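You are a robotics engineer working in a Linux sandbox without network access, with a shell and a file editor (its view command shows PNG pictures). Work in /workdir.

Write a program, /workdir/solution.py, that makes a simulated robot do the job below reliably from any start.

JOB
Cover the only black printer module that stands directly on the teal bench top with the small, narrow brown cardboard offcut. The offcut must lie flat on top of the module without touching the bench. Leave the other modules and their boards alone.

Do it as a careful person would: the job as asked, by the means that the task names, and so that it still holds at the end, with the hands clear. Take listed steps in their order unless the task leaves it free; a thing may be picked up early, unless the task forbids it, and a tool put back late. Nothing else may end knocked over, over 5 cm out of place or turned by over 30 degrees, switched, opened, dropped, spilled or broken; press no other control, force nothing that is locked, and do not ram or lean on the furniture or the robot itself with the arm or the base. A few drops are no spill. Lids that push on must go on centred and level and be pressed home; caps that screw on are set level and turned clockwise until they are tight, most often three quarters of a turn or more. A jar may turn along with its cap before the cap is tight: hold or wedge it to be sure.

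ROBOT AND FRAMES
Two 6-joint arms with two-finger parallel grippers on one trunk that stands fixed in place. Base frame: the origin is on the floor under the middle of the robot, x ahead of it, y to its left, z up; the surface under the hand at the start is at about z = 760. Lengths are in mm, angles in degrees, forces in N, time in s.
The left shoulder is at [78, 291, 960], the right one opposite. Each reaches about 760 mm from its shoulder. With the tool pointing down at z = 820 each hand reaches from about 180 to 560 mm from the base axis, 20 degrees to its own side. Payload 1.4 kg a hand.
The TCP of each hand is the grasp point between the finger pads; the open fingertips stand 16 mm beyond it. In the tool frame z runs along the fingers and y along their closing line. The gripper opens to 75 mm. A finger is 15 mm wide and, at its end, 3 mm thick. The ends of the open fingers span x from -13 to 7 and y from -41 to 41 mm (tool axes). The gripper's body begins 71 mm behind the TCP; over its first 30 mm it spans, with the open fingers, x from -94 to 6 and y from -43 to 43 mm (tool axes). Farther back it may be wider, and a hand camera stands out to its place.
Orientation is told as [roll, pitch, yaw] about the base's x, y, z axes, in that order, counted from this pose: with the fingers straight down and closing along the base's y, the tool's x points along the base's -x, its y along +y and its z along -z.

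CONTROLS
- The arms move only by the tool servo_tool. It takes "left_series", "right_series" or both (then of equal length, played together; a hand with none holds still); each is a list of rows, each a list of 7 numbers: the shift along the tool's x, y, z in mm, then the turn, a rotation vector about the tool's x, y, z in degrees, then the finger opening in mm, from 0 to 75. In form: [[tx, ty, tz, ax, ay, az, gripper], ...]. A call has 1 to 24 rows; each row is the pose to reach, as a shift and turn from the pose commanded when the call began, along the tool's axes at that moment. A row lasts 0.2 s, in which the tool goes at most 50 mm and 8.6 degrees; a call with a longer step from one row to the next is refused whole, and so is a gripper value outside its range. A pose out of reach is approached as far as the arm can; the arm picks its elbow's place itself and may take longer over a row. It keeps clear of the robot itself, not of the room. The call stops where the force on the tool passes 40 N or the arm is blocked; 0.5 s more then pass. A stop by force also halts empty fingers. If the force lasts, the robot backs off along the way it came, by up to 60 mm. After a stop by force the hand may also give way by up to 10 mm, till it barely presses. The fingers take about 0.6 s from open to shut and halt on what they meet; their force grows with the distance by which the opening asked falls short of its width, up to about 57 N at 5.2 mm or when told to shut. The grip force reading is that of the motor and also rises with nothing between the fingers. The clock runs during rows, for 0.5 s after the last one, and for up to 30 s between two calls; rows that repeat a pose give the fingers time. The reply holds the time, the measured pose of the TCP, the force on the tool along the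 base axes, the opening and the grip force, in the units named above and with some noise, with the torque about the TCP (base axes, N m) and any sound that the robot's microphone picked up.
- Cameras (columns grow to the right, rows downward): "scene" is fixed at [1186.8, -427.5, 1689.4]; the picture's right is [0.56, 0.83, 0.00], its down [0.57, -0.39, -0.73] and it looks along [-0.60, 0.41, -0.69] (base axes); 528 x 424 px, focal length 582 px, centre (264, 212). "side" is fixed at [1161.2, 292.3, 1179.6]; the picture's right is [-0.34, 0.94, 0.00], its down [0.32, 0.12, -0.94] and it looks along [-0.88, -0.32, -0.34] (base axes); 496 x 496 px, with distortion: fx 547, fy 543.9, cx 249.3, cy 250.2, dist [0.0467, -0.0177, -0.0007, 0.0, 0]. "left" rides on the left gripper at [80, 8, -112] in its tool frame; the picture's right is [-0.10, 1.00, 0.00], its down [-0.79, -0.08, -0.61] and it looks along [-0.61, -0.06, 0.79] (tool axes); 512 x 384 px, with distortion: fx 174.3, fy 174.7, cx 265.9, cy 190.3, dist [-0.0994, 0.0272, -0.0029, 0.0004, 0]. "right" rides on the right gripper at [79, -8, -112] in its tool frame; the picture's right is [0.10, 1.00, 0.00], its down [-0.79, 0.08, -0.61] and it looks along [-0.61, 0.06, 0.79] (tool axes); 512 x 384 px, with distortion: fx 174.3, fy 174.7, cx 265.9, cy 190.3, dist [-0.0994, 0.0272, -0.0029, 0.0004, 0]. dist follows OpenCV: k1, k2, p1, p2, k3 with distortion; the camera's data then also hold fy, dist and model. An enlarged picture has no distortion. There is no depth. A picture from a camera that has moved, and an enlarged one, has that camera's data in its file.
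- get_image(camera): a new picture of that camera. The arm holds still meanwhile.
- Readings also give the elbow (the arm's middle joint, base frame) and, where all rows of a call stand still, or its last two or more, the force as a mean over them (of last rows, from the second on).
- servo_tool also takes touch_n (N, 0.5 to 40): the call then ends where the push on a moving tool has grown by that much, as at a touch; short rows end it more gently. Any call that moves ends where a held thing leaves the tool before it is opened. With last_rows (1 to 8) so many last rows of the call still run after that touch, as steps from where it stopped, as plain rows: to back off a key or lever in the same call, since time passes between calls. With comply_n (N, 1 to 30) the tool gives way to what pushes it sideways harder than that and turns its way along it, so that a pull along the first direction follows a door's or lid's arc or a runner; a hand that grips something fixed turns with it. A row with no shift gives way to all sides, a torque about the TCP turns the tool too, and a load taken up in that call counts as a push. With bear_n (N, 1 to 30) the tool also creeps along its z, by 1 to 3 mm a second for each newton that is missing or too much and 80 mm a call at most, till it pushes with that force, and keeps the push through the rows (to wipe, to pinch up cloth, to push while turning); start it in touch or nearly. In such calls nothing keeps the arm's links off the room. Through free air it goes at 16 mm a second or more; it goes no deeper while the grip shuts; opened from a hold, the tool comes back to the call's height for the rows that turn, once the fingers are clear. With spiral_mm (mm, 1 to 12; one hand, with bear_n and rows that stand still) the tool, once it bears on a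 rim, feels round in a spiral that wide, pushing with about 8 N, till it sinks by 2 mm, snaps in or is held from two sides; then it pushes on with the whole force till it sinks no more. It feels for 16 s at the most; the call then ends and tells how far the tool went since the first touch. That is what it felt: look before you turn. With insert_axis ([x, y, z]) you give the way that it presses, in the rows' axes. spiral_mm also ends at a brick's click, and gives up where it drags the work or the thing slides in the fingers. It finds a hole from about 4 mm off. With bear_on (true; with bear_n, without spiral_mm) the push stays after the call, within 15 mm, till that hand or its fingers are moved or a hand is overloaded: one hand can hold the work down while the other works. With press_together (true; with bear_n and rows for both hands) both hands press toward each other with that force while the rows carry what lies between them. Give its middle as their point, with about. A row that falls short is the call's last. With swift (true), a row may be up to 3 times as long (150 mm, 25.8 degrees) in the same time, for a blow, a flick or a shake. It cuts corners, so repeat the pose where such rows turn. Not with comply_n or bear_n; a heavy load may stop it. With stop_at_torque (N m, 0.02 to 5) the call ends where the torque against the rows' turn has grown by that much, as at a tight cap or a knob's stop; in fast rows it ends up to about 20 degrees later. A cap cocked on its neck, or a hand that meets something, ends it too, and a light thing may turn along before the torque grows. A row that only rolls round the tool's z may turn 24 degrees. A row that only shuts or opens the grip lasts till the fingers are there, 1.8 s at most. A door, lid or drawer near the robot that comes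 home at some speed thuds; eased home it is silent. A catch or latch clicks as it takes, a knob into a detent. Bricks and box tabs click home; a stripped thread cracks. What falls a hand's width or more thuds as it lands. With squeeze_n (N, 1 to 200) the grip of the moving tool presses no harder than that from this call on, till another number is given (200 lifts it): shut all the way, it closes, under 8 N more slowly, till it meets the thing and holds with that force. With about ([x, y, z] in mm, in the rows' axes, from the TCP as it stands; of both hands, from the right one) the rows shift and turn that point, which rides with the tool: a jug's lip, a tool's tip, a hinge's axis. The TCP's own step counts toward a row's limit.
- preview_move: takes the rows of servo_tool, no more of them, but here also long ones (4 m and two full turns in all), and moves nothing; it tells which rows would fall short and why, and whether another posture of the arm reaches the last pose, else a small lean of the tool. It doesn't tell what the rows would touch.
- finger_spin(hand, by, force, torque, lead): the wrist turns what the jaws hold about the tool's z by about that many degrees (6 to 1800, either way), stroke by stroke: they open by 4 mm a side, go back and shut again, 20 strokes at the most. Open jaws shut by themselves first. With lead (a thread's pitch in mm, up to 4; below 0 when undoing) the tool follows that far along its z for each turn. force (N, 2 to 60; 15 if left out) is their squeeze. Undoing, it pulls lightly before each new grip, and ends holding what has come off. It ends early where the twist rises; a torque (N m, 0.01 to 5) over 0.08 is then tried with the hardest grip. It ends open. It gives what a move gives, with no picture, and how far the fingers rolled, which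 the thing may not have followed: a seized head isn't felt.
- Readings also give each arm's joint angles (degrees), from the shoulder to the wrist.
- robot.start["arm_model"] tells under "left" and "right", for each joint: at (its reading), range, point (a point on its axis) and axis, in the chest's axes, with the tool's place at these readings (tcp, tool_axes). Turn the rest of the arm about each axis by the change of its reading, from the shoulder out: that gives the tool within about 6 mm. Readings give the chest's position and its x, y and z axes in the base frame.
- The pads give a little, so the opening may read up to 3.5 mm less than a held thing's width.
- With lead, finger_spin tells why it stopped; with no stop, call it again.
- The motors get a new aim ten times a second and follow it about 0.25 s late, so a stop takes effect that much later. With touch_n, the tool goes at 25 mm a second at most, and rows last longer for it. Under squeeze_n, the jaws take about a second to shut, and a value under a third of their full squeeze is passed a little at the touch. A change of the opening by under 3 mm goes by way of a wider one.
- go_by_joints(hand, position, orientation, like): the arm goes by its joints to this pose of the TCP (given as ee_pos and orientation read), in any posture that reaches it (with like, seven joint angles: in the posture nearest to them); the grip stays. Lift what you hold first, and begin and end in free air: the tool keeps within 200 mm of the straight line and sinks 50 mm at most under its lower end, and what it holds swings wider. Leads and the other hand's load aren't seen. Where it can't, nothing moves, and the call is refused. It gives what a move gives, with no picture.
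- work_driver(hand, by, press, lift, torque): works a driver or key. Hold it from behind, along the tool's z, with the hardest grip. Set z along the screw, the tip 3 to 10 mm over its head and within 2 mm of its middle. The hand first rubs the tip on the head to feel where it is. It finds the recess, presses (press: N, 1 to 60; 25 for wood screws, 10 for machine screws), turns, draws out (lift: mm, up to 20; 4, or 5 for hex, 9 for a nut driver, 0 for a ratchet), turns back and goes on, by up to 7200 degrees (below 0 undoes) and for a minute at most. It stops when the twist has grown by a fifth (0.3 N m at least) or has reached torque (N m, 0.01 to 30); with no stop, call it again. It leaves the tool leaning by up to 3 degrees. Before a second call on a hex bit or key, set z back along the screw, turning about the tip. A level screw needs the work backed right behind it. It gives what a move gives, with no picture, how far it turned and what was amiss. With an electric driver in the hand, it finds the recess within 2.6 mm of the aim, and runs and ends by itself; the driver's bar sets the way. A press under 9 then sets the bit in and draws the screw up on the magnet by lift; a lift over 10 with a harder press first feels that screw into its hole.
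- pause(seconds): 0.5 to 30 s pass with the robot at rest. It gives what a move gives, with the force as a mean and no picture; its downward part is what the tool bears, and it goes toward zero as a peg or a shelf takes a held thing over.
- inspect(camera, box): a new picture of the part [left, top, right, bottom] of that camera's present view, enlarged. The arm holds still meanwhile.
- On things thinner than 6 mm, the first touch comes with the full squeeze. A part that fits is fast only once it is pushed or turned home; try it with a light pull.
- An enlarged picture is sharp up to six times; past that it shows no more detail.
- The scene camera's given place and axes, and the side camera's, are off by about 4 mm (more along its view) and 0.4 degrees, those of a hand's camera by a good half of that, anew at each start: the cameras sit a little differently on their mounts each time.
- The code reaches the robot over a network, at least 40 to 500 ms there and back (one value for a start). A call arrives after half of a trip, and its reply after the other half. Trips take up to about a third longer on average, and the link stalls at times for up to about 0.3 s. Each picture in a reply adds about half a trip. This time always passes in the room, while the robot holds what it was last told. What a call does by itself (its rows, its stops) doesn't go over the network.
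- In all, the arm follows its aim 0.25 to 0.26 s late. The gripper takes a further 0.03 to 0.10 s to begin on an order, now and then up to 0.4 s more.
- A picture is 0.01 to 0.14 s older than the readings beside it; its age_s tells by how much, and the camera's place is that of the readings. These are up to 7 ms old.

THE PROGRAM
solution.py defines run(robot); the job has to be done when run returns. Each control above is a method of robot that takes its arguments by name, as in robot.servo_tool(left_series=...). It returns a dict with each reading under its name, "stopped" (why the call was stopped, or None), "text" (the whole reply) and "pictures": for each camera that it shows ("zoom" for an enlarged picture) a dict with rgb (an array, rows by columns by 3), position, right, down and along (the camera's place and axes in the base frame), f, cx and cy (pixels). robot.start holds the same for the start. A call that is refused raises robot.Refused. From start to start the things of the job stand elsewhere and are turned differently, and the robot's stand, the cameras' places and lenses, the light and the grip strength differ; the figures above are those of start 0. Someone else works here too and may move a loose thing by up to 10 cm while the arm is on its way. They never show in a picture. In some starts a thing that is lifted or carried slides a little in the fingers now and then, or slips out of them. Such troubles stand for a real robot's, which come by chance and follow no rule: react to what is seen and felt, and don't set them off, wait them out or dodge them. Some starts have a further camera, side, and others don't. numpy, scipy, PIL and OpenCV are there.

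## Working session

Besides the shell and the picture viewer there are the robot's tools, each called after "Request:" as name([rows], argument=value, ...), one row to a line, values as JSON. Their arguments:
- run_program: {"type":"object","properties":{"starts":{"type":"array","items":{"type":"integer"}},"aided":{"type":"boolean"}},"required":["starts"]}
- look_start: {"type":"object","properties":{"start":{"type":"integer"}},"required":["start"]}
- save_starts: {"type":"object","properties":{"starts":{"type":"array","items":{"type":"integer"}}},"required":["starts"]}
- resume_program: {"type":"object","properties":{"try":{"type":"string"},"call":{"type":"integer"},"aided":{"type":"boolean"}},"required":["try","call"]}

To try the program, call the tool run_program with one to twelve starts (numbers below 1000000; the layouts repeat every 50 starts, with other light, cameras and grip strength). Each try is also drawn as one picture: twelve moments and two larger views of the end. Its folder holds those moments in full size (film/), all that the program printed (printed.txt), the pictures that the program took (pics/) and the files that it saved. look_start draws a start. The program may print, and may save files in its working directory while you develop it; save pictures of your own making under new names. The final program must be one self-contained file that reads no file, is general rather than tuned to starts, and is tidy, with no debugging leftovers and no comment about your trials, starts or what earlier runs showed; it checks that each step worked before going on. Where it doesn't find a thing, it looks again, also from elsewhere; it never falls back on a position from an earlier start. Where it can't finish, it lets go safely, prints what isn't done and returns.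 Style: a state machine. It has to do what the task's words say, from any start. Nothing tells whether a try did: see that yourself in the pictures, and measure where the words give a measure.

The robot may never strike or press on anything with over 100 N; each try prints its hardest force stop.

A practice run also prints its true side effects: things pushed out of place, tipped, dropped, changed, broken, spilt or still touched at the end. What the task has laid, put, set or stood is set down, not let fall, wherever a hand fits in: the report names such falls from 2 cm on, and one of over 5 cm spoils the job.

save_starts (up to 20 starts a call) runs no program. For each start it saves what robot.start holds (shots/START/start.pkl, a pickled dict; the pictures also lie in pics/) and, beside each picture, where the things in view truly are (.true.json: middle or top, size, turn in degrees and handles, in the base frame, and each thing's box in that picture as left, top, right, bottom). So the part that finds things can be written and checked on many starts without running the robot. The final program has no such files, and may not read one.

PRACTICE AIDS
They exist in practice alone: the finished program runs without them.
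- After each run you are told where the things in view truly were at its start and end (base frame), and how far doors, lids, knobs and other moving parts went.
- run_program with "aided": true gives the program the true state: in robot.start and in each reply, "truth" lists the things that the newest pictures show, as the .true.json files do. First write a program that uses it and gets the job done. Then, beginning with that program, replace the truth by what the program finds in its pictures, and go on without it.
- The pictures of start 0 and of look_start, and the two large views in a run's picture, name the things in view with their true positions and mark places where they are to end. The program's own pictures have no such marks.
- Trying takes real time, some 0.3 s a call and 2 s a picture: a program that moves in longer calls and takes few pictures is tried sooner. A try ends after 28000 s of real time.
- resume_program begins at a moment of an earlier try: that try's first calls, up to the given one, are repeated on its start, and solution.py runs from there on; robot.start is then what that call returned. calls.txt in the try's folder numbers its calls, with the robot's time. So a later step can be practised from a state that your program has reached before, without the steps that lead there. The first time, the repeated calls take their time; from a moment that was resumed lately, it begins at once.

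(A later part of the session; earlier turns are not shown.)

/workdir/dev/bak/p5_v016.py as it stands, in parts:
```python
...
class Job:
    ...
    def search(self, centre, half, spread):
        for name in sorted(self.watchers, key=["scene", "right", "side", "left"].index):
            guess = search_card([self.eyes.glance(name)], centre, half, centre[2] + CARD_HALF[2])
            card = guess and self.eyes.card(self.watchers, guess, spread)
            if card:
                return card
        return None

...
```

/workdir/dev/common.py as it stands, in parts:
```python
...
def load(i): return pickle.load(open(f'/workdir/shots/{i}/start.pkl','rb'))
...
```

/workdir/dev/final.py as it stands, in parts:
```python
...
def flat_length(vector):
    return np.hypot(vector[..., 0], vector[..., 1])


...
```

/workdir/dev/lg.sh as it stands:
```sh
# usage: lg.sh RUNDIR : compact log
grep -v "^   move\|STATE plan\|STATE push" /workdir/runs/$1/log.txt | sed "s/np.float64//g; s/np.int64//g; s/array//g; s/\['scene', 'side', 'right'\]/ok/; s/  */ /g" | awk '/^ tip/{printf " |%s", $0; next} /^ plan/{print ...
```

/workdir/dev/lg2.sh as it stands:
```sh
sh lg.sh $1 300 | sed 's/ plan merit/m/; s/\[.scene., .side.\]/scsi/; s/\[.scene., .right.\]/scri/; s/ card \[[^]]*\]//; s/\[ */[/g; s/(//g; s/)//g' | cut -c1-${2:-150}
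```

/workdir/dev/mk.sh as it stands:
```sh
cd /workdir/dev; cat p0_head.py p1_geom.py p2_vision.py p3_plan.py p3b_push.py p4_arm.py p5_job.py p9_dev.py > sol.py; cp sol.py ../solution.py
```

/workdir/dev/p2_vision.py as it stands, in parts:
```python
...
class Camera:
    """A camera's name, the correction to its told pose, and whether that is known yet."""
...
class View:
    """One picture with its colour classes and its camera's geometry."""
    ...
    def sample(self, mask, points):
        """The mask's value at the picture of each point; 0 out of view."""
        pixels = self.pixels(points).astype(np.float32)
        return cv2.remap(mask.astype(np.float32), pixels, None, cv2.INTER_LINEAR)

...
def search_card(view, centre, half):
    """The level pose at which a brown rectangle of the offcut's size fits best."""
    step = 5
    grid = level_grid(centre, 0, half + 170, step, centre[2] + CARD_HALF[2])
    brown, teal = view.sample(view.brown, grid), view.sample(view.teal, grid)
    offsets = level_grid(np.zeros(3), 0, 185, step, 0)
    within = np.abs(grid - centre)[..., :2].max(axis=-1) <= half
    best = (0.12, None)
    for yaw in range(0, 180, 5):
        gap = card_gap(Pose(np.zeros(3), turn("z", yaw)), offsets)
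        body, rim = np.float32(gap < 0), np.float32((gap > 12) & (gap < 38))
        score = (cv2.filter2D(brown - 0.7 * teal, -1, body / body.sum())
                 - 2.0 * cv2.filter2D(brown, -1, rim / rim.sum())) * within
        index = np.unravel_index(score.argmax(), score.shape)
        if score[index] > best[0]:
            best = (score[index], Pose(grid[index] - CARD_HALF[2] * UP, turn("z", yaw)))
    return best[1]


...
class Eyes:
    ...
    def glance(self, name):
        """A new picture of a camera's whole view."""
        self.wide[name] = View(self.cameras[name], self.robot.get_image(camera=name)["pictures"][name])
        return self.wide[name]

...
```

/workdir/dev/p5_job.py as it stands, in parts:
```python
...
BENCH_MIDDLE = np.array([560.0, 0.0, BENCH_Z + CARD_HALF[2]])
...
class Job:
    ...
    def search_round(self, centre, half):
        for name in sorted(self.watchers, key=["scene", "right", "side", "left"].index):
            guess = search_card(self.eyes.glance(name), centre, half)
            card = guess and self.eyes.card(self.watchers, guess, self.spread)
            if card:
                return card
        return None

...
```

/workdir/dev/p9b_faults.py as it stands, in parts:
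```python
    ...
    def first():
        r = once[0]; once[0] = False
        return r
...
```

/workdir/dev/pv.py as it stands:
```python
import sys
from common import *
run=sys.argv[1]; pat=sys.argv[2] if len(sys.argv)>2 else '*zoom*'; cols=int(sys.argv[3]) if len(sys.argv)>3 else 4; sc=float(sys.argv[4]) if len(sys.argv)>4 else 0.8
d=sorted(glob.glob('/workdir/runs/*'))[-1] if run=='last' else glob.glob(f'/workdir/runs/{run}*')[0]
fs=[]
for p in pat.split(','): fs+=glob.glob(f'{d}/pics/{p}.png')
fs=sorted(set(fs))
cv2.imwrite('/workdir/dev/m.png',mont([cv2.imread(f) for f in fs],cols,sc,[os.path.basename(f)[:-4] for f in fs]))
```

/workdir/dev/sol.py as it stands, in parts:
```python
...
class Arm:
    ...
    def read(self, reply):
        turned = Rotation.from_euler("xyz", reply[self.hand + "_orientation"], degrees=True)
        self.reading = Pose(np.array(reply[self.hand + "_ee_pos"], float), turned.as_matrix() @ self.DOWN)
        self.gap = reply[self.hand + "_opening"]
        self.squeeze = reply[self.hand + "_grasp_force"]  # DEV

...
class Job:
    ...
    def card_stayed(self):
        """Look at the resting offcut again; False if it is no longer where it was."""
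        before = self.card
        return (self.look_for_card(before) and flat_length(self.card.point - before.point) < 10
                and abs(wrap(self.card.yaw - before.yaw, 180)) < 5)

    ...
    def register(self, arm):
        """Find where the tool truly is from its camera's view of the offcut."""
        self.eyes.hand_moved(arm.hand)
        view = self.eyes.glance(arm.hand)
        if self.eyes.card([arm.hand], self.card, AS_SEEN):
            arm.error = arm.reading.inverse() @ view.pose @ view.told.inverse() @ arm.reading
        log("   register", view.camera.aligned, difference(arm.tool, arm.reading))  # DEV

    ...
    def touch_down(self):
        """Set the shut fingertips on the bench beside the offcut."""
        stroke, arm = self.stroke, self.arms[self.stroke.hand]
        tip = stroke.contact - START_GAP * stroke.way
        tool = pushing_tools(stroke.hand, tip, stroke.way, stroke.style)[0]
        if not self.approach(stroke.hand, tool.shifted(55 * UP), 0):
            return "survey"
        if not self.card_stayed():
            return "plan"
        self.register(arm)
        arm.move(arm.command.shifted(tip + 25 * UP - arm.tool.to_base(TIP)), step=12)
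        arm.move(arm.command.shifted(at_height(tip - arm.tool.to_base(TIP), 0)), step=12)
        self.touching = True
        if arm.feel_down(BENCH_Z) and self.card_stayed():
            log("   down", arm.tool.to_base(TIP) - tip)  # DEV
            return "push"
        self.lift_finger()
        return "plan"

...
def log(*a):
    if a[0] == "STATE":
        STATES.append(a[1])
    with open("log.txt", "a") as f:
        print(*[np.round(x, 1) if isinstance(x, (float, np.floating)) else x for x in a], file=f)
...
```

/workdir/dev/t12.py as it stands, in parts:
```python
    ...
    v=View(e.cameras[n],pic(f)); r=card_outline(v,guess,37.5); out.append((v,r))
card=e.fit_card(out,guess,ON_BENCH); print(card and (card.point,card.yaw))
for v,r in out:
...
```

View /workdir/dev/m.png

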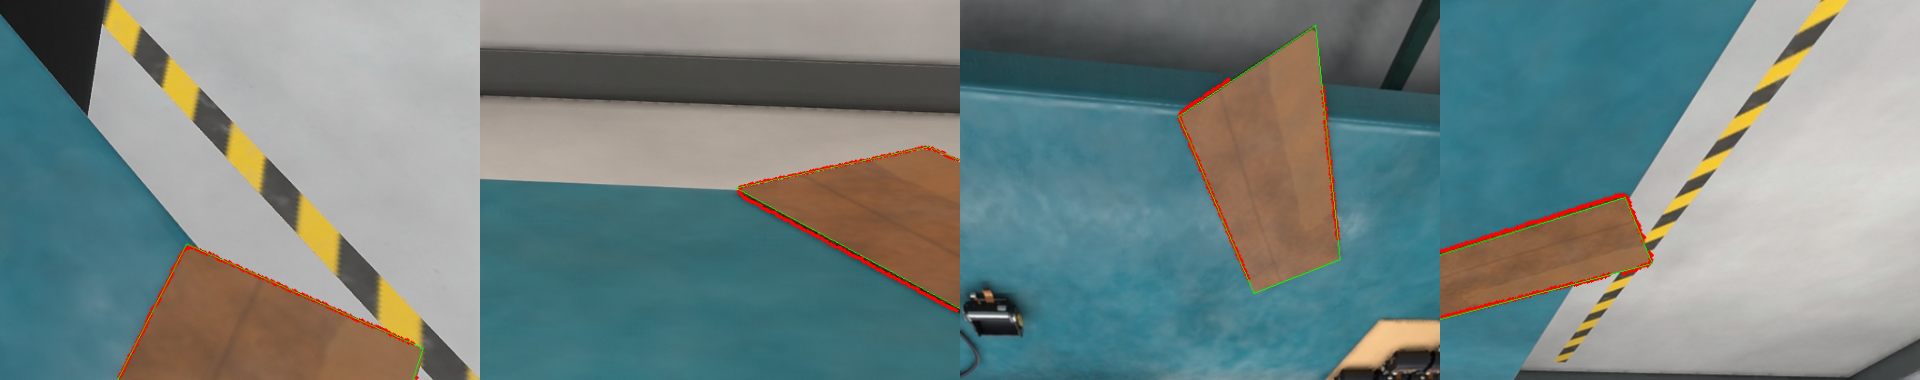

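```bash
cd /workdir/dev && sed -i 's/guess,ON_BENCH)/guess,OFF_BENCH)/' t12.py && python3 t12.py && cp m.png m0.png && python3 - <<'EOF'
def sub(p, pairs):
    s=open(p).read()
    for old,new in pairs:
        assert s.count(old)==1, (p, old, s.count(old))
        s=s.replace(old,new)
    open(p,'w').write(s)
sub('p2_vision.py', [
('''    brown, teal = view.sample(view.brown, grid), view.sample(view.teal, grid)
''','''    brown = view.sample(view.brown, grid)
    evidence = brown - 0.6 * view.sample(view.teal, grid) - 0.1 * view.sample(~view.brown, grid)
'''),
('''cv2.filter2D(brown - 0.7 * teal, -1,''','''cv2.filter2D(evidence, -1,'''),
])
EOF
python3 mkfinal.py; python3 t12.py
```

```text
guess [520.  230.  761.5] 165.0
(array([592.16, 215.11, 764.11]), np.float64(167.5157972984137))
unused: ['_', '__getitem__', '__init__', '__matmul__', 'carry', 'lay', 'pinch', 'plan', 'survey', 'touch_down', 'verify']
undefined: ['trouble']
suspect: [] lines 1408
guess [535.  295.  761.5] 80.0
(array([542.22, 292.91, 763.48]), np.float64(78.17954242361645))
```

View /workdir/dev/m0.png

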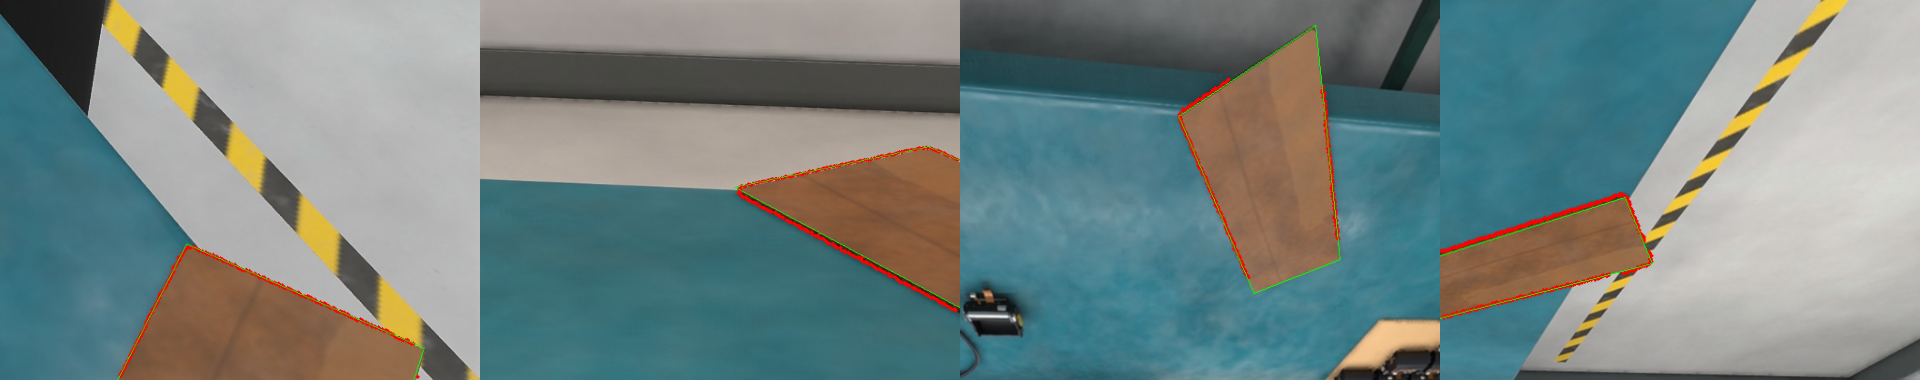

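```bash
cd /workdir/dev && python3 - <<'EOF'
def sub(p, pairs):
    s=open(p).read()
    for old,new in pairs:
        assert s.count(old)==1, (p, old, s.count(old))
        s=s.replace(old,new)
    open(p,'w').write(s)
sub('p2_vision.py', [
('''    """The level pose at which a brown rectangle of the offcut's size fits best."""''',
 '''    """How well a brown rectangle of the offcut's size fits at best, and its level pose, if any."""'''),
('''    return best[1]
''','''    return best
'''),
])
sub('p5_job.py', [
('''        for name in sorted(self.watchers, key=["scene", "right", "side", "left"].index):
            guess = search_card(self.eyes.glance(name), centre, half)
            card''','''        """Try each camera's best guess, those of aligned cameras and whole views first."""
        found = [(self.eyes.cameras[name].aligned, *search_card(self.eyes.glance(name), centre, half))
                 for name in self.watchers]
        for _, _, guess in sorted(found, key=lambda item: item[:2], reverse=True):
            card'''),
])
EOF
python3 mkfinal.py; sh mk.sh; cat > t13.py <<'EOF'
import json, sys, glob, re, os, time
exec(open('/workdir/dev/final.py').read())
np.set_printoptions(precision=2, suppress=True, linewidth=200)
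for d in sorted(glob.glob('/workdir/runs/01[5-9]_*')+glob.glob('/workdir/runs/02*')):
    L=open(d+'/log.txt').read()
    m=re.search(r'card \[(.*?)\].*? err \[(.*?)\]',L); true=np.array(m[1].split(),float)-np.array(m[2].split(),float)
    res=[]
    for n in ('scene','side','right','left'):
        fs=[f for f in sorted(glob.glob(f'{d}/pics/*_{n}.json')) if not f.endswith(f'000_{n}.json')]
        if not fs: continue
        j=json.load(open(fs[0])); j['rgb']=cv2.imread(fs[0][:-4]+'png')[...,::-1]
        t=time.process_time(); s,g=search_card(View(Camera(n,np.zeros(6)),j),BENCH_MIDDLE,450); t=time.process_time()-t
        res.append((n,round(float(s),2),g and round(float(flat_length(g.point-true)))))
    best=max([r for r in res if r[0] in('scene','side')],key=lambda r:r[1])
    print(os.path.basename(d),' '.join(f'{n[:2]}:{s}/{e}' for n,s,e in res),'BAD' if best[2] is None or best[2]>20 else '')
print(t)
EOF
OMP_NUM_THREADS=1 python3 t13.py
```

```text
unused: ['_', '__getitem__', '__init__', '__matmul__', 'carry', 'lay', 'pinch', 'plan', 'survey', 'touch_down', 'verify']
undefined: ['trouble']
suspect: [] lines 1410
015_start10 sc:0.98/7 si:0.97/10 ri:0.94/16 le:0.95/25 
015_start12 sc:0.95/6 si:0.96/7 ri:0.62/86 le:0.98/29 
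015_start3 sc:0.98/8 si:0.99/10 ri:0.72/39 le:0.94/1 
015_start5 sc:0.98/8 si:0.97/16 ri:0.98/16 le:0.96/15 
015_start6 sc:0.99/22 si:0.97/12 ri:0.89/15 le:0.99/22 BAD
015_start7 sc:0.96/4 si:0.98/3 ri:0.96/25 le:0.95/13 
015_start8 sc:1.0/15 si:0.97/10 ri:0.99/33 le:0.96/6 
015_start9 sc:0.98/7 si:0.96/3 ri:0.81/29 le:1.0/30 
016_start11 sc:0.97/11 si:0.96/8 ri:0.88/19 le:0.92/13 
016_start13 sc:0.95/9 si:0.94/21 ri:0.81/41 le:0.95/9 
016_start14 sc:0.95/4 si:0.97/6 ri:0.99/23 le:0.99/39 
016_start15 sc:0.98/6 si:0.96/10 ri:0.87/20 le:0.74/63 
016_start16 sc:1.0/18 si:0.98/3 ri:0.55/112 le:0.99/34 
016_start17 sc:0.97/6 si:0.93/12 ri:0.73/82 le:0.8/30 
016_start18 sc:0.93/9 si:0.95/6 ri:0.93/59 le:0.77/35 
016_start19 sc:0.98/5 si:0.97/6 ri:0.57/86 le:0.76/65 
016_start20 sc:0.98/9 si:0.97/4 ri:0.81/33 le:1.0/53 
016_start21 sc:0.99/4 si:1.0/22 ri:0.86/35 le:0.84/36 BAD
016_start22 sc:0.99/1 si:0.97/13 ri:0.93/15 le:0.89/31 
016_start23 sc:0.93/12 si:0.97/12 ri:0.84/26 le:0.86/17 
017_start14 sc:0.95/4 si:0.97/6 ri:0.99/33 le:0.99/39 
017_start24 sc:0.96/7 si:0.98/4 ri:0.76/38 le:0.99/21 
018_start25 sc:0.96/17 si:0.95/10 ri:0.96/8 le:0.97/8 
018_start26 sc:0.98/7 si:0.95/13 ri:0.96/24 le:0.99/34 
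018_start27 sc:1.0/3 si:0.96/11 ri:0.71/41 le:0.98/40 
018_start28 sc:0.98/14 si:0.98/7 ri:0.83/23 le:0.85/20 
018_start29 sc:0.94/8 si:0.94/12 ri:0.87/25 le:0.99/26 
018_start50 sc:0.96/5 si:0.99/0 ri:0.91/39 le:0.97/40 
018_start51 sc:0.97/9 si:0.96/5 ri:0.71/48 le:0.85/17 
018_start52 sc:0.98/6 si:0.98/6 ri:0.95/34 le:0.98/8 
018_start54 sc:0.98/7 si:0.91/10 ri:0.93/7 le:0.88/26 
018_start58 sc:0.98/8 si:1.0/15 ri:0.61/20 le:0.97/5 
018_start64 sc:0.96/4 si:0.96/12 ri:0.99/29 le:0.99/44 
018_start70 sc:0.95/10 si:0.97/7 ri:0.64/471 le:0.99/58 
019_start25 sc:0.96/17 si:0.95/10 ri:0.96/8 le:0.97/8 
019_start29 sc:0.94/8 si:0.94/12 ri:0.86/25 le:0.99/26 
019_start70 sc:0.95/10 si:0.97/7 ri:0.66/471 le:0.99/58 
020_start100 sc:0.96/11 si:0.99/10 ri:0.93/34 le:0.96/50 
020_start102 sc:0.97/7 si:0.99/17 ri:0.97/35 le:0.95/8 
020_start103 sc:0.98/12 si:0.99/1 ri:0.75/53 le:0.93/12 
020_start106 sc:0.98/1 si:0.99/5 ri:0.8/34 le:0.99/22 
020_start111 sc:0.98/1 si:0.99/5 ri:0.94/5 le:0.96/10 
020_start112 sc:0.95/9 ri:0.77/28 le:0.97/23 
020_start113 sc:0.96/2 si:0.97/9 ri:0.68/55 le:0.95/8 
020_start114 sc:0.93/8 ri:0.99/29 le:0.98/39 
021_start151 sc:0.99/12 si:0.93/17 ri:0.7/58 le:0.87/13 
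021_start154 sc:0.98/7 si:0.97/12 ri:0.82/13 le:0.91/22 
021_start155 sc:0.97/5 si:0.99/5 ri:0.95/11 le:0.96/10 
021_start157 sc:0.93/9 si:0.94/9 ri:0.93/24 le:0.91/15 
021_start158 sc:0.98/12 si:0.99/7 ri:0.83/25 le:0.97/5 
021_start159 sc:0.92/8 si:0.93/3 ri:0.95/40 le:0.96/25 
021_start160 sc:0.97/11 si:0.99/5 ri:0.91/5 le:0.91/22 
021_start165 sc:0.97/6 si:0.98/9 ri:0.69/47 le:0.66/54 
021_start166 sc:0.98/6 si:0.98/3 ri:0.67/86 le:1.0/44 
021_start167 sc:0.93/6 si:0.97/1 ri:0.79/72 le:0.78/32 
021_start168 sc:0.94/2 si:0.96/2 ri:0.92/60 le:0.78/35 
021_start169 sc:0.99/4 si:0.98/6 ri:0.68/64 le:0.74/65 
022_start158 sc:0.98/12 si:0.99/7 ri:0.83/25 le:0.97/5 
022_start164 sc:0.96/3 si:0.94/4 ri:0.97/39 le:0.98/44 
022_start170 sc:0.98/8 si:0.95/15 ri:0.73/40 le:0.99/56 
022_start171 sc:1.0/11 si:0.98/10 ri:0.9/26 le:0.74/41 
022_start172 sc:0.98/8 si:0.99/1 ri:0.97/29 le:0.86/37 
022_start173 sc:0.96/11 si:0.99/8 ri:0.96/23 le:0.89/21 
022_start174 sc:0.93/6 si:0.98/6 ri:0.67/42 le:0.99/22 
022_start175 sc:0.96/7 si:1.0/4 ri:0.95/15 le:0.98/7 
022_start176 sc:0.99/14 si:0.98/4 ri:0.84/29 le:0.97/34 
022_start177 sc:0.98/13 si:0.99/2 ri:0.74/41 le:0.99/32 
022_start178 sc:0.92/4 si:1.0/15 ri:0.9/19 le:0.91/15 
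022_start179 sc:0.97/9 si:0.96/11 ri:0.86/26 le:1.0/26 
0.7988436640000032
```

```bash
cd /workdir/dev; sh lg2.sh 022_start176 160 | head -32;  sh lg2.sh 022_start164 160 | sed -n '14,36p'
```

```text
STATE survey
 None err [-1.8 -4.6 0.5] -0.6 0 ['scene', 'side', 'right']
 module [631.9 -210. 776. ] err [4.4 -4.2] edge -45.4, 183, 86 {'right': [-1.6, -6.7, -3.4, -2.1, -2. , 3.3], 'left': [1.9, -0.8, -4.9, 1. , 2.3, -0.7]} |m -0.2
STATE touch_down
 0.0 500, 86, 21 err [-5.6 16.4 -0.6] -0.5 0 ok
 register True [-6.1 46.2 -5.7 3.5 2.2 -2.2]
 0.0 459, 136, 21 err [-2.5 0.3 0.6] -0.3 0 ok |m -2.57 [15, 20, 0], -90, [0., 62.], 81, 160.0, 85, True
STATE touch_down
 459, 136, 21 err [-2.5 0.6 0.5] -0.2 0 ok
 register True [-3.8 5.4 -8.5 2.4 1.1 -1. ]
 459, 136, 21 err [-2.6 0.3 0.5] -0.3 0 ok
 down [0.8 0. 2. ]
 486, 122, 22 err [-3.6 -0.2 0.5] -0.2 0 ok | tip [-4.1 70.1 1.5] |m -1.75 [15, 20, 0], -90, [-4., 62.], 81, 130.0, 34, False
 527, 103, 21 err [-2.5 -0.7 0.5] -0.4 0 ok | tip [1.5 68.1 0.3] |m -0.50 [15, 20, 0], -90, [1., 62.], 76, 80.0, 24, False
 575, 82, 16 err [-2.9 -1.1 0.5] -0.0 0 ok | tip [9.2 65.8 -0.9] |m 0.12 [15, 20, 0], -90, [9., 62.], 71, 20.0, 13, False
 590, 77, 14 err [-3.1 -2. 0.5] 0.0 0 ok | tip [12.1 64.6 -1.9] |m 0.72 None
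STATE pinch
 597, 75, 13 err [-2.7 -2. 0.5] 0.1 0 ok
 register True [9.3 -3.4 -9.3 -0.6 2. -0.6]
 597, 75, 13 err [-2.7 -2. 0.5] 0.1 0 ok
 12.9 594, 73, 13 err [-3.4 -1.4 0.1] -0.2 13 ok
 grip [110.1 -34.6 1.7] tilt 12.9 [-1.7 -1. -2.4 0.2 0.3 -0.2]
STATE carry
 module [631.6 -207. 776. ] err [1.3 -3.7] edge None {'right': [-3.6, -7.1, -4.7, -1.8, -1.9, 3.2], 'left': [9.9, -1.8, -4.4, -0.6, 2. , -0.6]}
 9.8 311, 411, 7 err [-6.4 -3.2 0.7] -0.3 10 ok
 grip [108.2 -31.6 11.7] tilt 9.8 [-0.8 5.9 -15.1 3.6 -0.3 -0.1]
 bare [0.0, 0.0, 0.0]
STATE lay
 lay 35.0 [-7. -2.8 -5.4 -3.5 -1.9 0. ]
 6.1 308, 410, 7 err [-5.3 -2.5 0.2] -0.2 6 ok
 grip [108.1 -28.8 12.5] tilt 6.1 [1.9 2.5 -0.9 0.1 -0. 0.2]
 549, 75, 75 err [-7.4 2.1 0.5] -0.0 0 ok | tip [-140.7 10.5 -6.5] |m -1.96 [0, 10, -40], 0, [-130., 11.], 48, 140.0, 103, False
 602, 87, 71 err [-7.6 2.9 0.5] -0.2 0 ok | tip [-141.8 18.7 -6.5] |m -2.09 [0, 10, -40], 0, [-130., 19.], 48, 80.0, 93, False
 639, 101, 67 err [-7.5 2.3 0.5] -0.1 0 ok | tip [-143.5 26.1 -6.3] |m -2.64 [0, 10, -40], 0, [-130., 26.], 53, 40.0, 85, False
 672, 117, 61 err [-7.9 3.2 0.5] 0.1 0 ok | tip [-141.6 36.1 -6. ] |m -2.61 [0, 10, -40], 0, [-130., 36.], 58, 10.0, 79, False
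 680, 120, 60 err [-7.7 3.3 0.5] -0.4 0 ok | tip [-141.1 39. -5.9] |m -2.58 [30, 0, 0], 90, [-52., -62.], 120, 100.0, 69, True
STATE touch_down
 680, 120, 60 err [-7.8 3.4 0.5] -0.4 0 scri
 register True [-7.4 7.2 -15.9 0.8 4.7 -1.2]
 680, 120, 60 err [-7.8 3.2 0.5] -0.5 0 ['scene']
 down [6.1 -1.3 -2. ]
 691, 103, 55 err [-7.9 2.5 0.5] -0.4 0 ['scene'] | tip [-42.6 -69.4 -2. ] |m -1.86 [30, 0, 0], 90, [-43., -63.], 120, 70.0, 29, False
 713, 74, 44 err [-8.7 3.7 0.5] 0.1 0 ['right'] | tip [-49. -66.2 -1.8] |m 0.38 [30, 0, 0], 90, [-49., -62.], 125, 30.0, 15, False
 725, 62, 39 err [-10.2 2.7 0.5] -0.4 0 ['right'] | tip [-59.7 -65. -2. ] |m 0.83 None
STATE pinch
 729, 59, 37 err [-9.5 2.9 0.5] -0.1 0 ['right']
 register True [7.2 -2.1 -13.2 -3.2 2.5 -1.5]
 730, 59, 37 err [-9.5 3.2 0.5] -0.1 0 ['right']
 card None None None err None None 10 ['right']
STATE carry
 module [575.1 -41.5 776. ] err [8.2 4.8] edge None {'right': [-10.1, -4.8, -3. , -2.1, -1.6, 1.8], 'left': [6.9, 2.1, -5.6, -3.2, 2.5, -1.5]}
 9.3 385, 304, -6 err [-8.9 0.2 -1.2] -0.2 9 ok
 grip [-104. 26.9 3.2] tilt 9.3 [0.6 10.5 -5.9 2.1 -0. 0.3]
 bare [0.0, 0.0, 0.0]
```

```bash
cd /workdir/dev && python3 - <<'EOF'
p='p5_job.py'; s=open(p).read()
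old='''        if not self.card_stayed():
            return "plan"
        self.register(arm)
'''
new='''        self.register(arm)
        if not self.card_stayed():
            return "plan"
'''
assert s.count(old)==2
open(p,'w').write(s.replace(old,new))
EOF
python3 mkfinal.py; sh mk.sh; cp sol.py bak/v023.py
```

```text
unused: ['_', '__getitem__', '__init__', '__matmul__', 'carry', 'lay', 'pinch', 'plan', 'survey', 'touch_down', 'verify']
undefined: ['trouble']
suspect: [] lines 1410
```

Request:
run_program(starts=[176,208,224,214,200,202,203,206,211,212,213,229], aided=true)

```text
start 176: the program ran to its end; ended at 114 s after 122 calls; force stops 0; side effects: none; picture: runs/023_start176/film.png
truly, at the start (base frame, mm): cardboard offcut middle [548.0, 166.0, 761.0], turned 156.0 degrees; printer module middle [645.0, -202.0, 776.0], turned -75.0 degrees; screwdriver cord middle [402.0, -456.0, 766.0]
truly, at the end (base frame, mm): cardboard offcut middle [632.0, -207.0, 793.0], turned 158.0 degrees; printer module middle [645.0, -203.0, 776.0], turned -75.0 degrees; screwdriver cord middle [402.0, -456.0, 766.0]; supply switch middle [219.0, -584.0, 819.0], turned to 11.0 degrees (shut -11.0, open 11.0); screwdriver speed dial middle [242.0, -624.0, 824.0], turned to 50.0 degrees (shut -50.0, open 50.0)
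truly, parts that move: supply switch turns from -11 (shut) to 11 (open) degrees: 11 at the start, 11 to 11 on the way, 11 at the end; screwdriver speed dial turns from -50 (shut) to 50 (open) degrees: 50 at the start, 50 to 50 on the way, 50 at the end; start lever turns from 0 (shut) to 5 (open) degrees: -0 at the start, -0 to -0 on the way, -0 at the end; direction switch slides from 0 (shut) to 8 (open) mm: -0 at the start, -0 to -0 on the way, -0 at the end
The offcut lies flat on the module.
STT..PCLV

start 208: the program ran to its end; ended at 793 s after 534 calls; force stops 0; side effects: none; picture: runs/023_start208/film.png
truly, at the start (base frame, mm): cardboard offcut middle [405.0, 82.0, 761.0], turned -132.0 degrees; printer module middle [450.0, -179.0, 776.0], turned 45.0 degrees; small module board middle [442.0, -172.0, 761.0], turned 45.0 degrees; screwdriver cord middle [367.0, -491.0, 766.0]
truly, at the end (base frame, mm): cardboard offcut middle [707.0, 263.0, 761.0], turned -166.0 degrees; printer module middle [450.0, -179.0, 776.0], turned 45.0 degrees; small module board middle [442.0, -172.0, 761.0], turned 45.0 degrees; screwdriver cord middle [367.0, -491.0, 766.0]; printer module middle [1084.0, 175.0, 779.0], turned 45.0 degrees
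Not done: the offcut does not cover the module (the step 'survey' keeps going wrong).
ST....T.....TSTSTSTSTSTSTSTSTST

start 224: the program ran to its end; ended at 159 s after 146 calls; force stops 0; side effects: none; picture: runs/023_start224/film.png
truly, at the start (base frame, mm): cardboard offcut middle [524.0, 224.0, 761.0], turned -124.0 degrees; printer module middle [464.0, -225.0, 776.0], turned -46.0 degrees; small module board middle [472.0, -218.0, 761.0], turned -46.0 degrees; screwdriver cord middle [332.0, -456.0, 766.0]
truly, at the end (base frame, mm): cardboard offcut middle [456.0, -228.0, 793.0], turned 131.0 degrees; printer module middle [464.0, -225.0, 776.0], turned -46.0 degrees; screwdriver cord middle [332.0, -456.0, 766.0]; small module board middle [472.0, -218.0, 761.0], turned -46.0 degrees
truly, parts that move: direction switch slides from 0 (shut) to 8 (open) mm: -0 at the start, -0 to -0 on the way, -0 at the end; screwdriver bit turns from 0 (shut) to 360 (open) degrees: 0 at the start, 0 to 0 on the way, 0 at the end; start lever turns from 0 (shut) to 5 (open) degrees: -0 at the start, -0 to -0 on the way, -0 at the end
The offcut lies flat on the module.
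ST......T...PCLV

start 214: the program ran to its end; ended at 183 s after 166 calls; force stops 0; side effects: none; picture: runs/023_start214/film.png
truly, at the start (base frame, mm): cardboard offcut middle [376.0, 107.0, 761.0], turned -152.0 degrees; printer module middle [578.0, -50.0, 776.0], turned 142.0 degrees; screwdriver cord middle [332.0, -456.0, 766.0]
truly, at the end (base frame, mm): cardboard offcut middle [587.0, -38.0, 793.0], turned 131.0 degrees; printer module middle [578.0, -50.0, 776.0], turned 142.0 degrees; screwdriver cord middle [332.0, -456.0, 766.0]; supply switch middle [148.0, -584.0, 819.0], turned to 11.0 degrees (shut -11.0, open 11.0)
truly, parts that move: supply switch turns from -11 (shut) to 11 (open) degrees: 11 at the start, 11 to 11 on the way, 11 at the end
The offcut lies flat on the module.
ST........T...PCLV

start 200: the program ran to its end; ended at 164 s after 151 calls; force stops 0; side effects: none; picture: runs/023_start200/film.png
truly, at the start (base frame, mm): cardboard offcut middle [470.0, 135.0, 761.0], turned -15.0 degrees; printer module middle [593.0, -142.0, 776.0], turned 162.0 degrees; screwdriver cord middle [332.0, -456.0, 766.0]
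truly, at the end (base frame, mm): cardboard offcut middle [599.0, -131.0, 793.0], turned -66.0 degrees; printer module middle [593.0, -142.0, 776.0], turned 162.0 degrees; screwdriver cord middle [332.0, -456.0, 766.0]; supply switch middle [148.0, -584.0, 819.0], turned to 11.0 degrees (shut -11.0, open 11.0)
truly, parts that move: supply switch turns from -11 (shut) to 11 (open) degrees: 11 at the start, 11 to 11 on the way, 11 at the end
The offcut lies flat on the module.
ST........T..PCLV

start 202: the program ran to its end; ended at 125 s after 121 calls; force stops 0; side effects: none; picture: runs/023_start202/film.png
truly, at the start (base frame, mm): cardboard offcut middle [409.0, 1.0, 761.0], turned 111.0 degrees; printer module middle [473.0, -221.0, 776.0], turned -89.0 degrees; small module board middle [483.0, -221.0, 761.0], turned -89.0 degrees; screwdriver cord middle [332.0, -527.0, 766.0]
truly, at the end (base frame, mm): cardboard offcut middle [462.0, -221.0, 793.0], turned 108.0 degrees; printer module middle [473.0, -221.0, 776.0], turned -89.0 degrees; small module board middle [483.0, -221.0, 761.0], turned -89.0 degrees; screwdriver cord middle [332.0, -527.0, 766.0]
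The offcut lies flat on the module.
ST.......PCLV

start 203: the program ran to its end; ended at 152 s after 106 calls; force stops 0; side effects: none; picture: runs/023_start203/film.png
truly, at the start (base frame, mm): cardboard offcut middle [520.0, 134.0, 761.0], turned 120.0 degrees; printer module middle [601.0, -75.0, 776.0], turned 42.0 degrees; small module board middle [594.0, -67.0, 761.0], turned 42.0 degrees; screwdriver cord middle [367.0, -491.0, 766.0]
truly, at the end (base frame, mm): cardboard offcut middle [607.0, -82.0, 793.0], turned 126.0 degrees; printer module middle [601.0, -75.0, 776.0], turned 42.0 degrees; screwdriver cord middle [367.0, -491.0, 766.0]
The offcut lies flat on the module.
ST...PCLV

start 206: the program ran to its end; ended at 138 s after 146 calls; force stops 0; side effects: none; picture: runs/023_start206/film.png
truly, at the start (base frame, mm): cardboard offcut middle [416.0, 40.0, 761.0], turned 11.0 degrees; printer module middle [480.0, -162.0, 776.0], turned 156.0 degrees; screwdriver cord middle [367.0, -491.0, 766.0]
truly, at the end (base frame, mm): cardboard offcut middle [487.0, -148.0, 793.0], turned -70.0 degrees; printer module middle [480.0, -162.0, 776.0], turned 156.0 degrees; screwdriver cord middle [367.0, -491.0, 766.0]
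The offcut lies flat on the module.
ST....T.....PCLV

start 211: the program ran to its end; ended at 134 s after 134 calls; force stops 0; side effects: none; picture: runs/023_start211/film.png
truly, at the start (base frame, mm): cardboard offcut middle [494.0, 110.0, 761.0], turned -30.0 degrees; printer module middle [536.0, -202.0, 776.0], turned -147.0 degrees; screwdriver cord middle [402.0, -456.0, 766.0]
truly, at the end (base frame, mm): cardboard offcut middle [528.0, -194.0, 793.0], turned -66.0 degrees; printer module middle [536.0, -202.0, 776.0], turned -147.0 degrees; screwdriver cord middle [402.0, -456.0, 766.0]; supply switch middle [219.0, -584.0, 819.0], turned to 11.0 degrees (shut -11.0, open 11.0); screwdriver speed dial middle [242.0, -624.0, 824.0], turned to 50.0 degrees (shut -50.0, open 50.0)
truly, parts that move: supply switch turns from -11 (shut) to 11 (open) degrees: 11 at the start, 11 to 11 on the way, 11 at the end; screwdriver speed dial turns from -50 (shut) to 50 (open) degrees: 50 at the start, 50 to 50 on the way, 50 at the end
The offcut lies flat on the module.
STT......PCLV

start 212: the program ran to its end; ended at 168 s after 118 calls; force stops 0; side effects: none; picture: runs/023_start212/film.png
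truly, at the start (base frame, mm): cardboard offcut middle [692.0, 214.0, 761.0], turned 35.0 degrees; printer module middle [725.0, -255.0, 776.0], turned -146.0 degrees; screwdriver cord middle [438.0, -491.0, 766.0]
truly, at the end (base frame, mm): cardboard offcut middle [718.0, -245.0, 793.0], turned -5.0 degrees; printer module middle [725.0, -255.0, 776.0], turned -146.0 degrees; screwdriver cord middle [438.0, -491.0, 766.0]; supply switch middle [254.0, -619.0, 819.0], turned to 11.0 degrees (shut -11.0, open 11.0)
truly, parts that move: supply switch turns from -11 (shut) to 11 (open) degrees: 11 at the start, 11 to 11 on the way, 11 at the end; screwdriver bit turns from 0 (shut) to 360 (open) degrees: 0 at the start, 0 to 0 on the way, 0 at the end; direction switch slides from 0 (shut) to 8 (open) mm: -0 at the start, -0 to -0 on the way, -0 at the end; start lever turns from 0 (shut) to 5 (open) degrees: -0 at the start, -0 to -0 on the way, -0 at the end
The offcut lies flat on the module.
STT...PCLV

start 213: the program ran to its end; ended at 105 s after 106 calls; force stops 0; side effects: none; picture: runs/023_start213/film.png
truly, at the start (base frame, mm): cardboard offcut middle [593.0, 165.0, 761.0], turned -87.0 degrees; printer module middle [548.0, -148.0, 776.0], turned -21.0 degrees; small module board middle [552.0, -138.0, 761.0], turned -21.0 degrees; screwdriver cord middle [367.0, -491.0, 766.0]
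truly, at the end (base frame, mm): cardboard offcut middle [544.0, -157.0, 793.0], turned -105.0 degrees; printer module middle [548.0, -148.0, 776.0], turned -21.0 degrees; screwdriver cord middle [367.0, -491.0, 766.0]
The offcut lies flat on the module.
ST...PCLV

start 229: the program ran to its end; ended at 170 s after 180 calls; force stops 0; side effects: none; picture: runs/023_start229/film.png
truly, at the start (base frame, mm): cardboard offcut middle [424.0, 135.0, 761.0], turned 68.0 degrees; printer module middle [623.0, 32.0, 776.0], turned -52.0 degrees; screwdriver cord middle [367.0, -420.0, 766.0]; small module board middle [631.0, 39.0, 761.0], turned -52.0 degrees
truly, at the end (base frame, mm): cardboard offcut middle [614.0, 25.0, 793.0], turned 75.0 degrees; printer module middle [623.0, 32.0, 776.0], turned -52.0 degrees; screwdriver cord middle [367.0, -420.0, 766.0]; supply switch middle [184.0, -548.0, 819.0], turned to 11.0 degrees (shut -11.0, open 11.0); screwdriver speed dial middle [207.0, -588.0, 824.0], turned to 50.0 degrees (shut -50.0, open 50.0)
truly, parts that move: supply switch turns from -11 (shut) to 11 (open) degrees: 11 at the start, 11 to 11 on the way, 11 at the end; screwdriver speed dial turns from -50 (shut) to 50 (open) degrees: 50 at the start, 50 to 50 on the way, 50 at the end
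The offcut lies flat on the module.
STT.....T....T.PCLV
```

```bash
cd /workdir/dev; python3 sm.py 023 | cut -c1-260; sh lg2.sh 023_start208 220 | sed -n '14,44p'; grep -n "STATE touch_down" -A4 ../runs/023_start208/log.txt | sed -n '13,32p' | cut -c1-260
```

```text
start176 {'scsileri': 2, 'scsiri': 14} maxerr [6.3 6.3 1.3] minin 71 grip (array([107.7, -38.8,   2.6]), array([ 1.2,  7. , 11.2]), 6) 
      mod[ 3.9 -6.2] left@pinch mod[ 5.2 -10.3] (([0.8,1.3,0.8]),(0.))
start200 {'scsileri': 2, 'scsiri': 9, 'scsi': 7, 'scri': 5} maxerr [1.1 4.7 1.5] minin 67 grip (array([109.4, -42.8,   0.6]), array([10.4, 10.1, 12.6]), 5) 
      mod[-1.5 0.9] mod[-3. 2.] (([0.7,0.2,-0.1]),(0.))
start202 {'scsileri': 2, 'scsiri': 9, 'scsi': 3, 'sc': 2, 'scri': 2} maxerr [4.8 1.8 0.5] minin 63 grip (array([110.2, -41.5,   0.1]), array([1.1, 3.1, 3.6]), 5) 
      mod[-1.6 -2.9] mod[ 0.7 -6. ] (([2.5,-0.3,0.]),(0.))
start203 {'scsileri': 2, 'scsi': 4, 'scsiri': 8} maxerr [4.  3.9 0.7] minin 67 grip (array([107.9, -40.3,   0.6]), array([2.8, 1.9, 2.5]), 5) 
      mod[-4.4 0.4] mod[-5.5 0.1] (([-0.2,2.,0.1]),(0.))
start206 {'scsileri': 2, 'scsiri': 13, 'scsi': 4, 'sc': 1, 'scri': 2} maxerr [2.9 4.6 1. ] minin 72 grip (array([-111.4,   14.6,   -2.3]), array([2.9, 3.8, 0.4]), 5) 
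      mod[-0.9 0.3] mod[-0.8 1.1] (([1.,2.1,0.4]),(0.))
start208 {'scsileri': 1, 'scsiri': 8, 'siri': 15, 'sileri': 9} maxerr [2.4 8.2 0.5] minin 46 grip [] 
      mod[1.1 0.4] lost@touch_down SND@touch_down mod[-0.9 1.6] lost@touch_down SND@touch_down mod[-0.3 2.6] lost@touch_down SND@touch_down mod[-0.9 2.5] lost@touch_down SND@touch_down mod[-0.9 2.5] lost@touch_down SND@touch_down mod[-1.4 2.4] lost@touch_down 
start211 {'scsileri': 2, 'scsiri': 17} maxerr [9.8 3.1 1.3] minin 71 grip (array([109.2,  -7.1,   0.5]), array([3.8, 7. , 1.2]), 5) 
      mod[ 3.9 -0.3] mod[10.7 -4.4] (([2.8,0.5,0.8]),(0.))
start212 {'scsileri': 2, 'scsi': 4, 'scsiri': 10} maxerr [4.3 2.6 2.2] minin 55 grip (array([-113. ,   32.5,    2.4]), array([ 2.5,  1.3, 10.4]), 6) 
      mod[-0.1 -3.8] noreg@touch_down mod[ 3.6 -3.2] (([1.3,0.7,-1.9]),(0.))
start213 {'scsileri': 1, 'scsiri': 10, 'scsi': 2, 'sileri': 1} maxerr [4.1 2.3 0.7] minin 48 grip (array([105.1,  38.5,   1.4]), array([3.2, 1. , 0.7]), 5) 
      mod[-1.9 2.2] mod[2.7 2. ] (([0.7,-1.2,0.2]),(0.))
start214 {'scsileri': 2, 'scsiri': 18, 'scsi': 1, 'sc': 3, 'scri': 3} maxerr [4.9 4.2 0.5] minin 55 grip (array([-112.6,   33.1,    1.2]), array([ 6.9, 14.1,  3.4]), 8) 
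      mod[ 0.7 -3.2] mod[ 2.2 -2.2] (([-0.5,1.8,-0.4]),(0.))
start224 {'scsileri': 2, 'scsiri': 20} maxerr [5.8 7.6 1. ] minin 51 grip (array([-110.4,   34.5,    3.8]), array([3.3, 7.5, 6.2]), 5) 
      mod[ 0.5 -8.2] mod[-1. -7.2] (([1.4,1.,0.5]),(0.))
start229 {'scsileri': 2, 'scsiri': 24, 'scsi': 1} maxerr [5.2 7.  0.5] minin 55 grip (array([111.2,  40.1,   3. ]), array([3.7, 1.2, 2.5]), 5) 
      mod[-4.8 -1.4] mod[-5.5 -1.6] (([1.1,-1.2,-0.4]),(0.))
STATE touch_down
 register True [0.4 0.9 -1.7 0.6 0.1 0.2]
 525, 58, 84 err [-0.5 4.4 0.5] 0.6 0 ok
 525, 58, 84 err [-0.5 4.4 0.5] 0.6 0 ok
 down [0.1 -0.2 1.7]
 526, 58, 84 err [0.2 5. 0.5] 0.6 0 ok | tip [-139.2 20.5 0.4] |m -2.15 [30, 30, -40], 0, [-130., 21.], 44, 180.0, 120, False
 571, 70, 80 err [0.2 5.3 0.5] -0.3 0 ['side', 'right'] | tip [-138.7 19.8 0.4] |m -1.93 [30, 30, -40], 0, [-130., 20.], 44, 120.0, 109, False
 612, 85, 75 err [-0.7 5.7 0.5] 0.0 0 ['side', 'right'] | tip [-138.2 21.4 0.3] |m -2.18 [30, 30, -40], 0, [-130., 21.], 49, 80.0, 95, False
 655, 103, 67 err [-1.6 7.2 0.5] 0.4 0 ['side', 'right'] | tip [-137.3 25. 0.1] |m -2.61 [30, 30, -40], 0, [-130., 25.], 59, 10.0, 79, False
 689, 126, 59 err [-2.4 7.7 0.5] 0.5 0 ['side', 'right'] | tip [-133.4 33.8 0.1] |m -2.58 [30, 10, 0], 90, [-52., -63.], 104, 110.0, 77, True
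STATE touch_down
 register True [-4. 6.1 0. 0.7 0.2 0.6]
 690, 126, 60 err [-2.1 8.2 0.5] 0.6 0 ['side', 'right']
 card None None None err None None 0 ['side', 'right']
STATE survey
 691, 127, 60 err [-0.2 7.8 0.5] 0.5 0 ['side', 'right']
 module [455.7 -185.9 776. ] err [-0.9 1.6] edge -45.0, 181, 127 {'right': [-2.1, -1.7, -2.5, 0.6, 1.9, 0.9], 'left': [-6.6, 5.3, 1.5, -0. , -0.3, 0.7]} |m -2.58 [30, 10, 0], 90, [-52., -63.], 105, 110.0, 79, True
STATE touch_down
 register True [-1.7 8. -0.1 0.8 0.1 0.9]
 692, 127, 59 err [0.4 8.2 0.5] 0.5 0 ['side', 'right']
 card None None None err None None 0 ['side', 'right']
STATE survey
 692, 128, 59 err [0.4 8. 0.5] 0.5 0 ['side', 'right']
 module [455.4 -184.8 776. ] err [-0.3 2.6] edge -45.0, 181, 128 {'right': [-2.2, -2.1, -2.7, 0.6, 2. , 0.8], 'left': [-6.2, 6.1, 2.1, -0. , -0.3, 0.7]} |m -2.58 [30, 10, 0], 90, [-52., -62.], 104, 110.0, 80, True
STATE touch_down
 register True [-1. 7.9 -0.2 0.8 0.1 0.8]
 691, 128, 59 err [0.5 7.6 0.5] 0.4 0 ['side', 'right']
 card None None None err None None 0 ['side', 'right']
STATE survey
 691, 128, 60 err [-0.2 7.4 0.5] 0.5 0 ['side', 'right']
 module [455. -185.3 776. ] err [-0.9 2.5] edge -45.0, 181, 128 {'right': [-1.8, -2. , -2.6, 0.6, 2. , 0.9], 'left': [-6.6, 5.2, 2.1, -0.1, -0.2, 0.6]} |m -2.58 [30, 10, 0], 90, [-52., -62.], 105, 110.0, 79, True
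86:STATE touch_down
87-   move left 129.3 [668.8 177.6 836.7] lag [ 1.2 -1.3  9.8 -0.5 -0.5 -0.5] F [-5.1, 1.0, 2.0] j [ 12.6  60.   53.7  30.9  81.5 -60.6] o 0.1 35.7  
88-   register True [-4.   6.1  0.   0.7  0.2  0.6]
89-   card [704.9 271.2 761.5] 0.0 (690, 126, 60) err [-2.1  8.2  0.5] 0.6 0 ['side', 'right']
90-   move left 134.0 [671.9 174.4 795.2] lag [ 1.5  0.4  8.2 -0.4 -0.3 -0.5] F [-7.8, 2.9, 1.3] j [ 12.9  64.5  54.5  25.8  81.7 -60.4] o 0.1 36.5  
--
105:STATE touch_down
106-   move left 198.2 [672.4 178.9 838.4] lag [ 2.5 -0.  11.5 -0.4 -1.1  0.1] F [1.0, 0.2, 3.2] j [ 12.5  60.5  52.7  30.9  82.  -60.3] o 0.0 38.4  
107-   register True [-1.7  8.  -0.1  0.8  0.1  0.9]
108-   card [707.4 271.2 761.5] 0.0 (692, 127, 59) err [0.4 8.2 0.5] 0.5 0 ['side', 'right']
109-   move left 202.9 [671.4 171.2 795.2] lag [ 2.7  0.4  9.8 -0.4 -0.8 -0.1] F [4.4, -0.8, 0.9] j [ 13.3  64.1  55.5  24.6  82.2 -59.8] o 0.0 38.5  
--
124:STATE touch_down
125-   move left 265.7 [672.4 179.5 837.3] lag [ 1.9  0.4 10.4 -0.4 -0.8  0.1] F [1.8, 0.7, 1.8] j [ 12.5  60.8  52.1  31.4  81.9 -60.3] o 0.0 37.0  
126-   register True [-1.   7.9 -0.2  0.8  0.1  0.8]
127-   card [707.5 270.6 761.5] 0.0 (691, 128, 59) err [0.5 7.6 0.5] 0.4 0 ['side', 'right']
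128-   move left 270.3 [671.5 170.7 796.4] lag [ 2.2  0.1  9.8 -0.3 -0.8 -0.3] F [0.8, 0.5, 2.6] j [ 13.4  64.2  55.2  25.   82.3 -60. ] o 0.0 36.9  
--
142:STATE touch_down
143-   move left 331.9 [673.1 178.  839.4] lag [ 3.2 -0.6 12.5 -0.4 -1.3  0.1] F [7.0, -0.9, 1.3] j [ 12.6  60.5  52.5  30.9  82.1 -60.2] o 0.0 39.7  
```

```bash
cd /workdir/dev && sed -n '86,104p' ../runs/023_start208/log.txt | cut -c1-330; ls ../runs/023_start208/pics | grep png | sed -n '70,100p' | tr '\n' ' '
```

```text
STATE touch_down
   move left 129.3 [668.8 177.6 836.7] lag [ 1.2 -1.3  9.8 -0.5 -0.5 -0.5] F [-5.1, 1.0, 2.0] j [ 12.6  60.   53.7  30.9  81.5 -60.6] o 0.1 35.7  
   register True [-4.   6.1  0.   0.7  0.2  0.6]
   card [704.9 271.2 761.5] 0.0 (690, 126, 60) err [-2.1  8.2  0.5] 0.6 0 ['side', 'right']
   move left 134.0 [671.9 174.4 795.2] lag [ 1.5  0.4  8.2 -0.4 -0.3 -0.5] F [-7.8, 2.9, 1.3] j [ 12.9  64.5  54.5  25.8  81.7 -60.4] o 0.1 36.5  
   move left 135.1 [671.6 172.9 795.7] lag [ 1.6  0.6  8.7 -0.4 -0.4 -0.4] F [-0.7, 0.9, 1.6] j [ 13.   64.4  54.7  25.6  81.8 -60.2] o 0.1 35.4  
   move left 137.2 [674.6 172.  775.3] lag [ 4.6 -0.3 22.1 -0.5 -1.1 -0.3] F [-5.2, 1.0, 6.8] j [ 13.1  66.7  55.3  22.   81.9 -60.2] o 0.1 34.8  
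   card None None None err None None 0 ['side', 'right']
   move left 147.3 [676.5 171.5 782.4] lag [ 1.7 -0.3  6.9 -0.3 -0.7 -0.3] F [-6.3, 2.1, 0.4] j [ 13.1  67.   52.7  24.7  82.1 -60.2] o 0.1 35.9  
   move left 149.1 [680.4 153.8 824.3] lag [ 0.6  1.3  3.8 -0.4 -0.3 -0.5] F [-16.7, 4.8, 0.4] j [ 14.7  67.3  42.3  35.   82.8 -58.8] o 0.1 35.6  
   move left 151.0 [680.5 153.8 903. ] lag [ 0.7  1.3 -7.  -0.5 -0.8 -0.5] F [-4.2, 2.2, 0.4] j [ 14.7  72.2  14.8  57.1  82.8 -58.9] o 0.1 35.6  ['left hand out of reach, approached as far as the arm can: row 5 (row 5: the arm is stretched; short by 15.0 mm and 0.0 degrees)']
STATE plan
STATE survey
   move left 152.0 [680.5 153.7 903.1] lag [ 0.7  1.2 -6.9 -0.5 -0.8 -0.5] F [-3.5, 1.5, 0.0] j [ 14.7  72.7  13.7  57.7  82.8 -58.8] o 0.1 35.6  
   move left 156.1 [ 338.9  253.8 1130.3] lag [ 0.8 -0.5 -0.7  0.2 -0.  -0.2] F [0.2, -0.5, -0.8] j [  2.  -11.3  83.6  74.6  70.5 -27.4] o 74.8 0.1  
   card [706.8 270.8 761.5] 0.0 (691, 127, 60) err [-0.2  7.8  0.5] 0.5 0 ['side', 'left', 'right']
   module [ 455.7 -185.9  776. ] err [-0.9  1.6] edge (-45.0, 181, 127) {'right': array([-2.1, -1.7, -2.5,  0.6,  1.9,  0.9]), 'left': array([-6.6,  5.3,  1.5, -0. , -0.3,  0.7])}
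STATE plan
   plan merit -2.58 ('left', array([30, 10,  0]), np.int64(90), array([-52., -63.]), 105, np.float64(110.0), 79, True)
112_zoom.png 113_zoom.png 114_zoom.png 119_zoom.png 120_zoom.png 121_zoom.png 122_scene.png 123_side.png 124_right.png 125_zoom.png 126_zoom.png 127_zoom.png 128_zoom.png 129_zoom.png 130_zoom.png 139_scene.png 140_side.png 141_left.png 142_right.png 143_zoom.png 144_zoom.png 145_zoom.png 146_zoom.png 147_scene.png 148_left.png 149_right.png 150_zoom.png 151_zoom.png 152_zoom.png 153_zoom.png 154_scene.png 
```

```bash
cd /workdir/dev && python3 pv.py 023_start208 '10[5-9]*,11[0-9]*,12[0-2]*' 4 0.6
```

```text
(no output)
```

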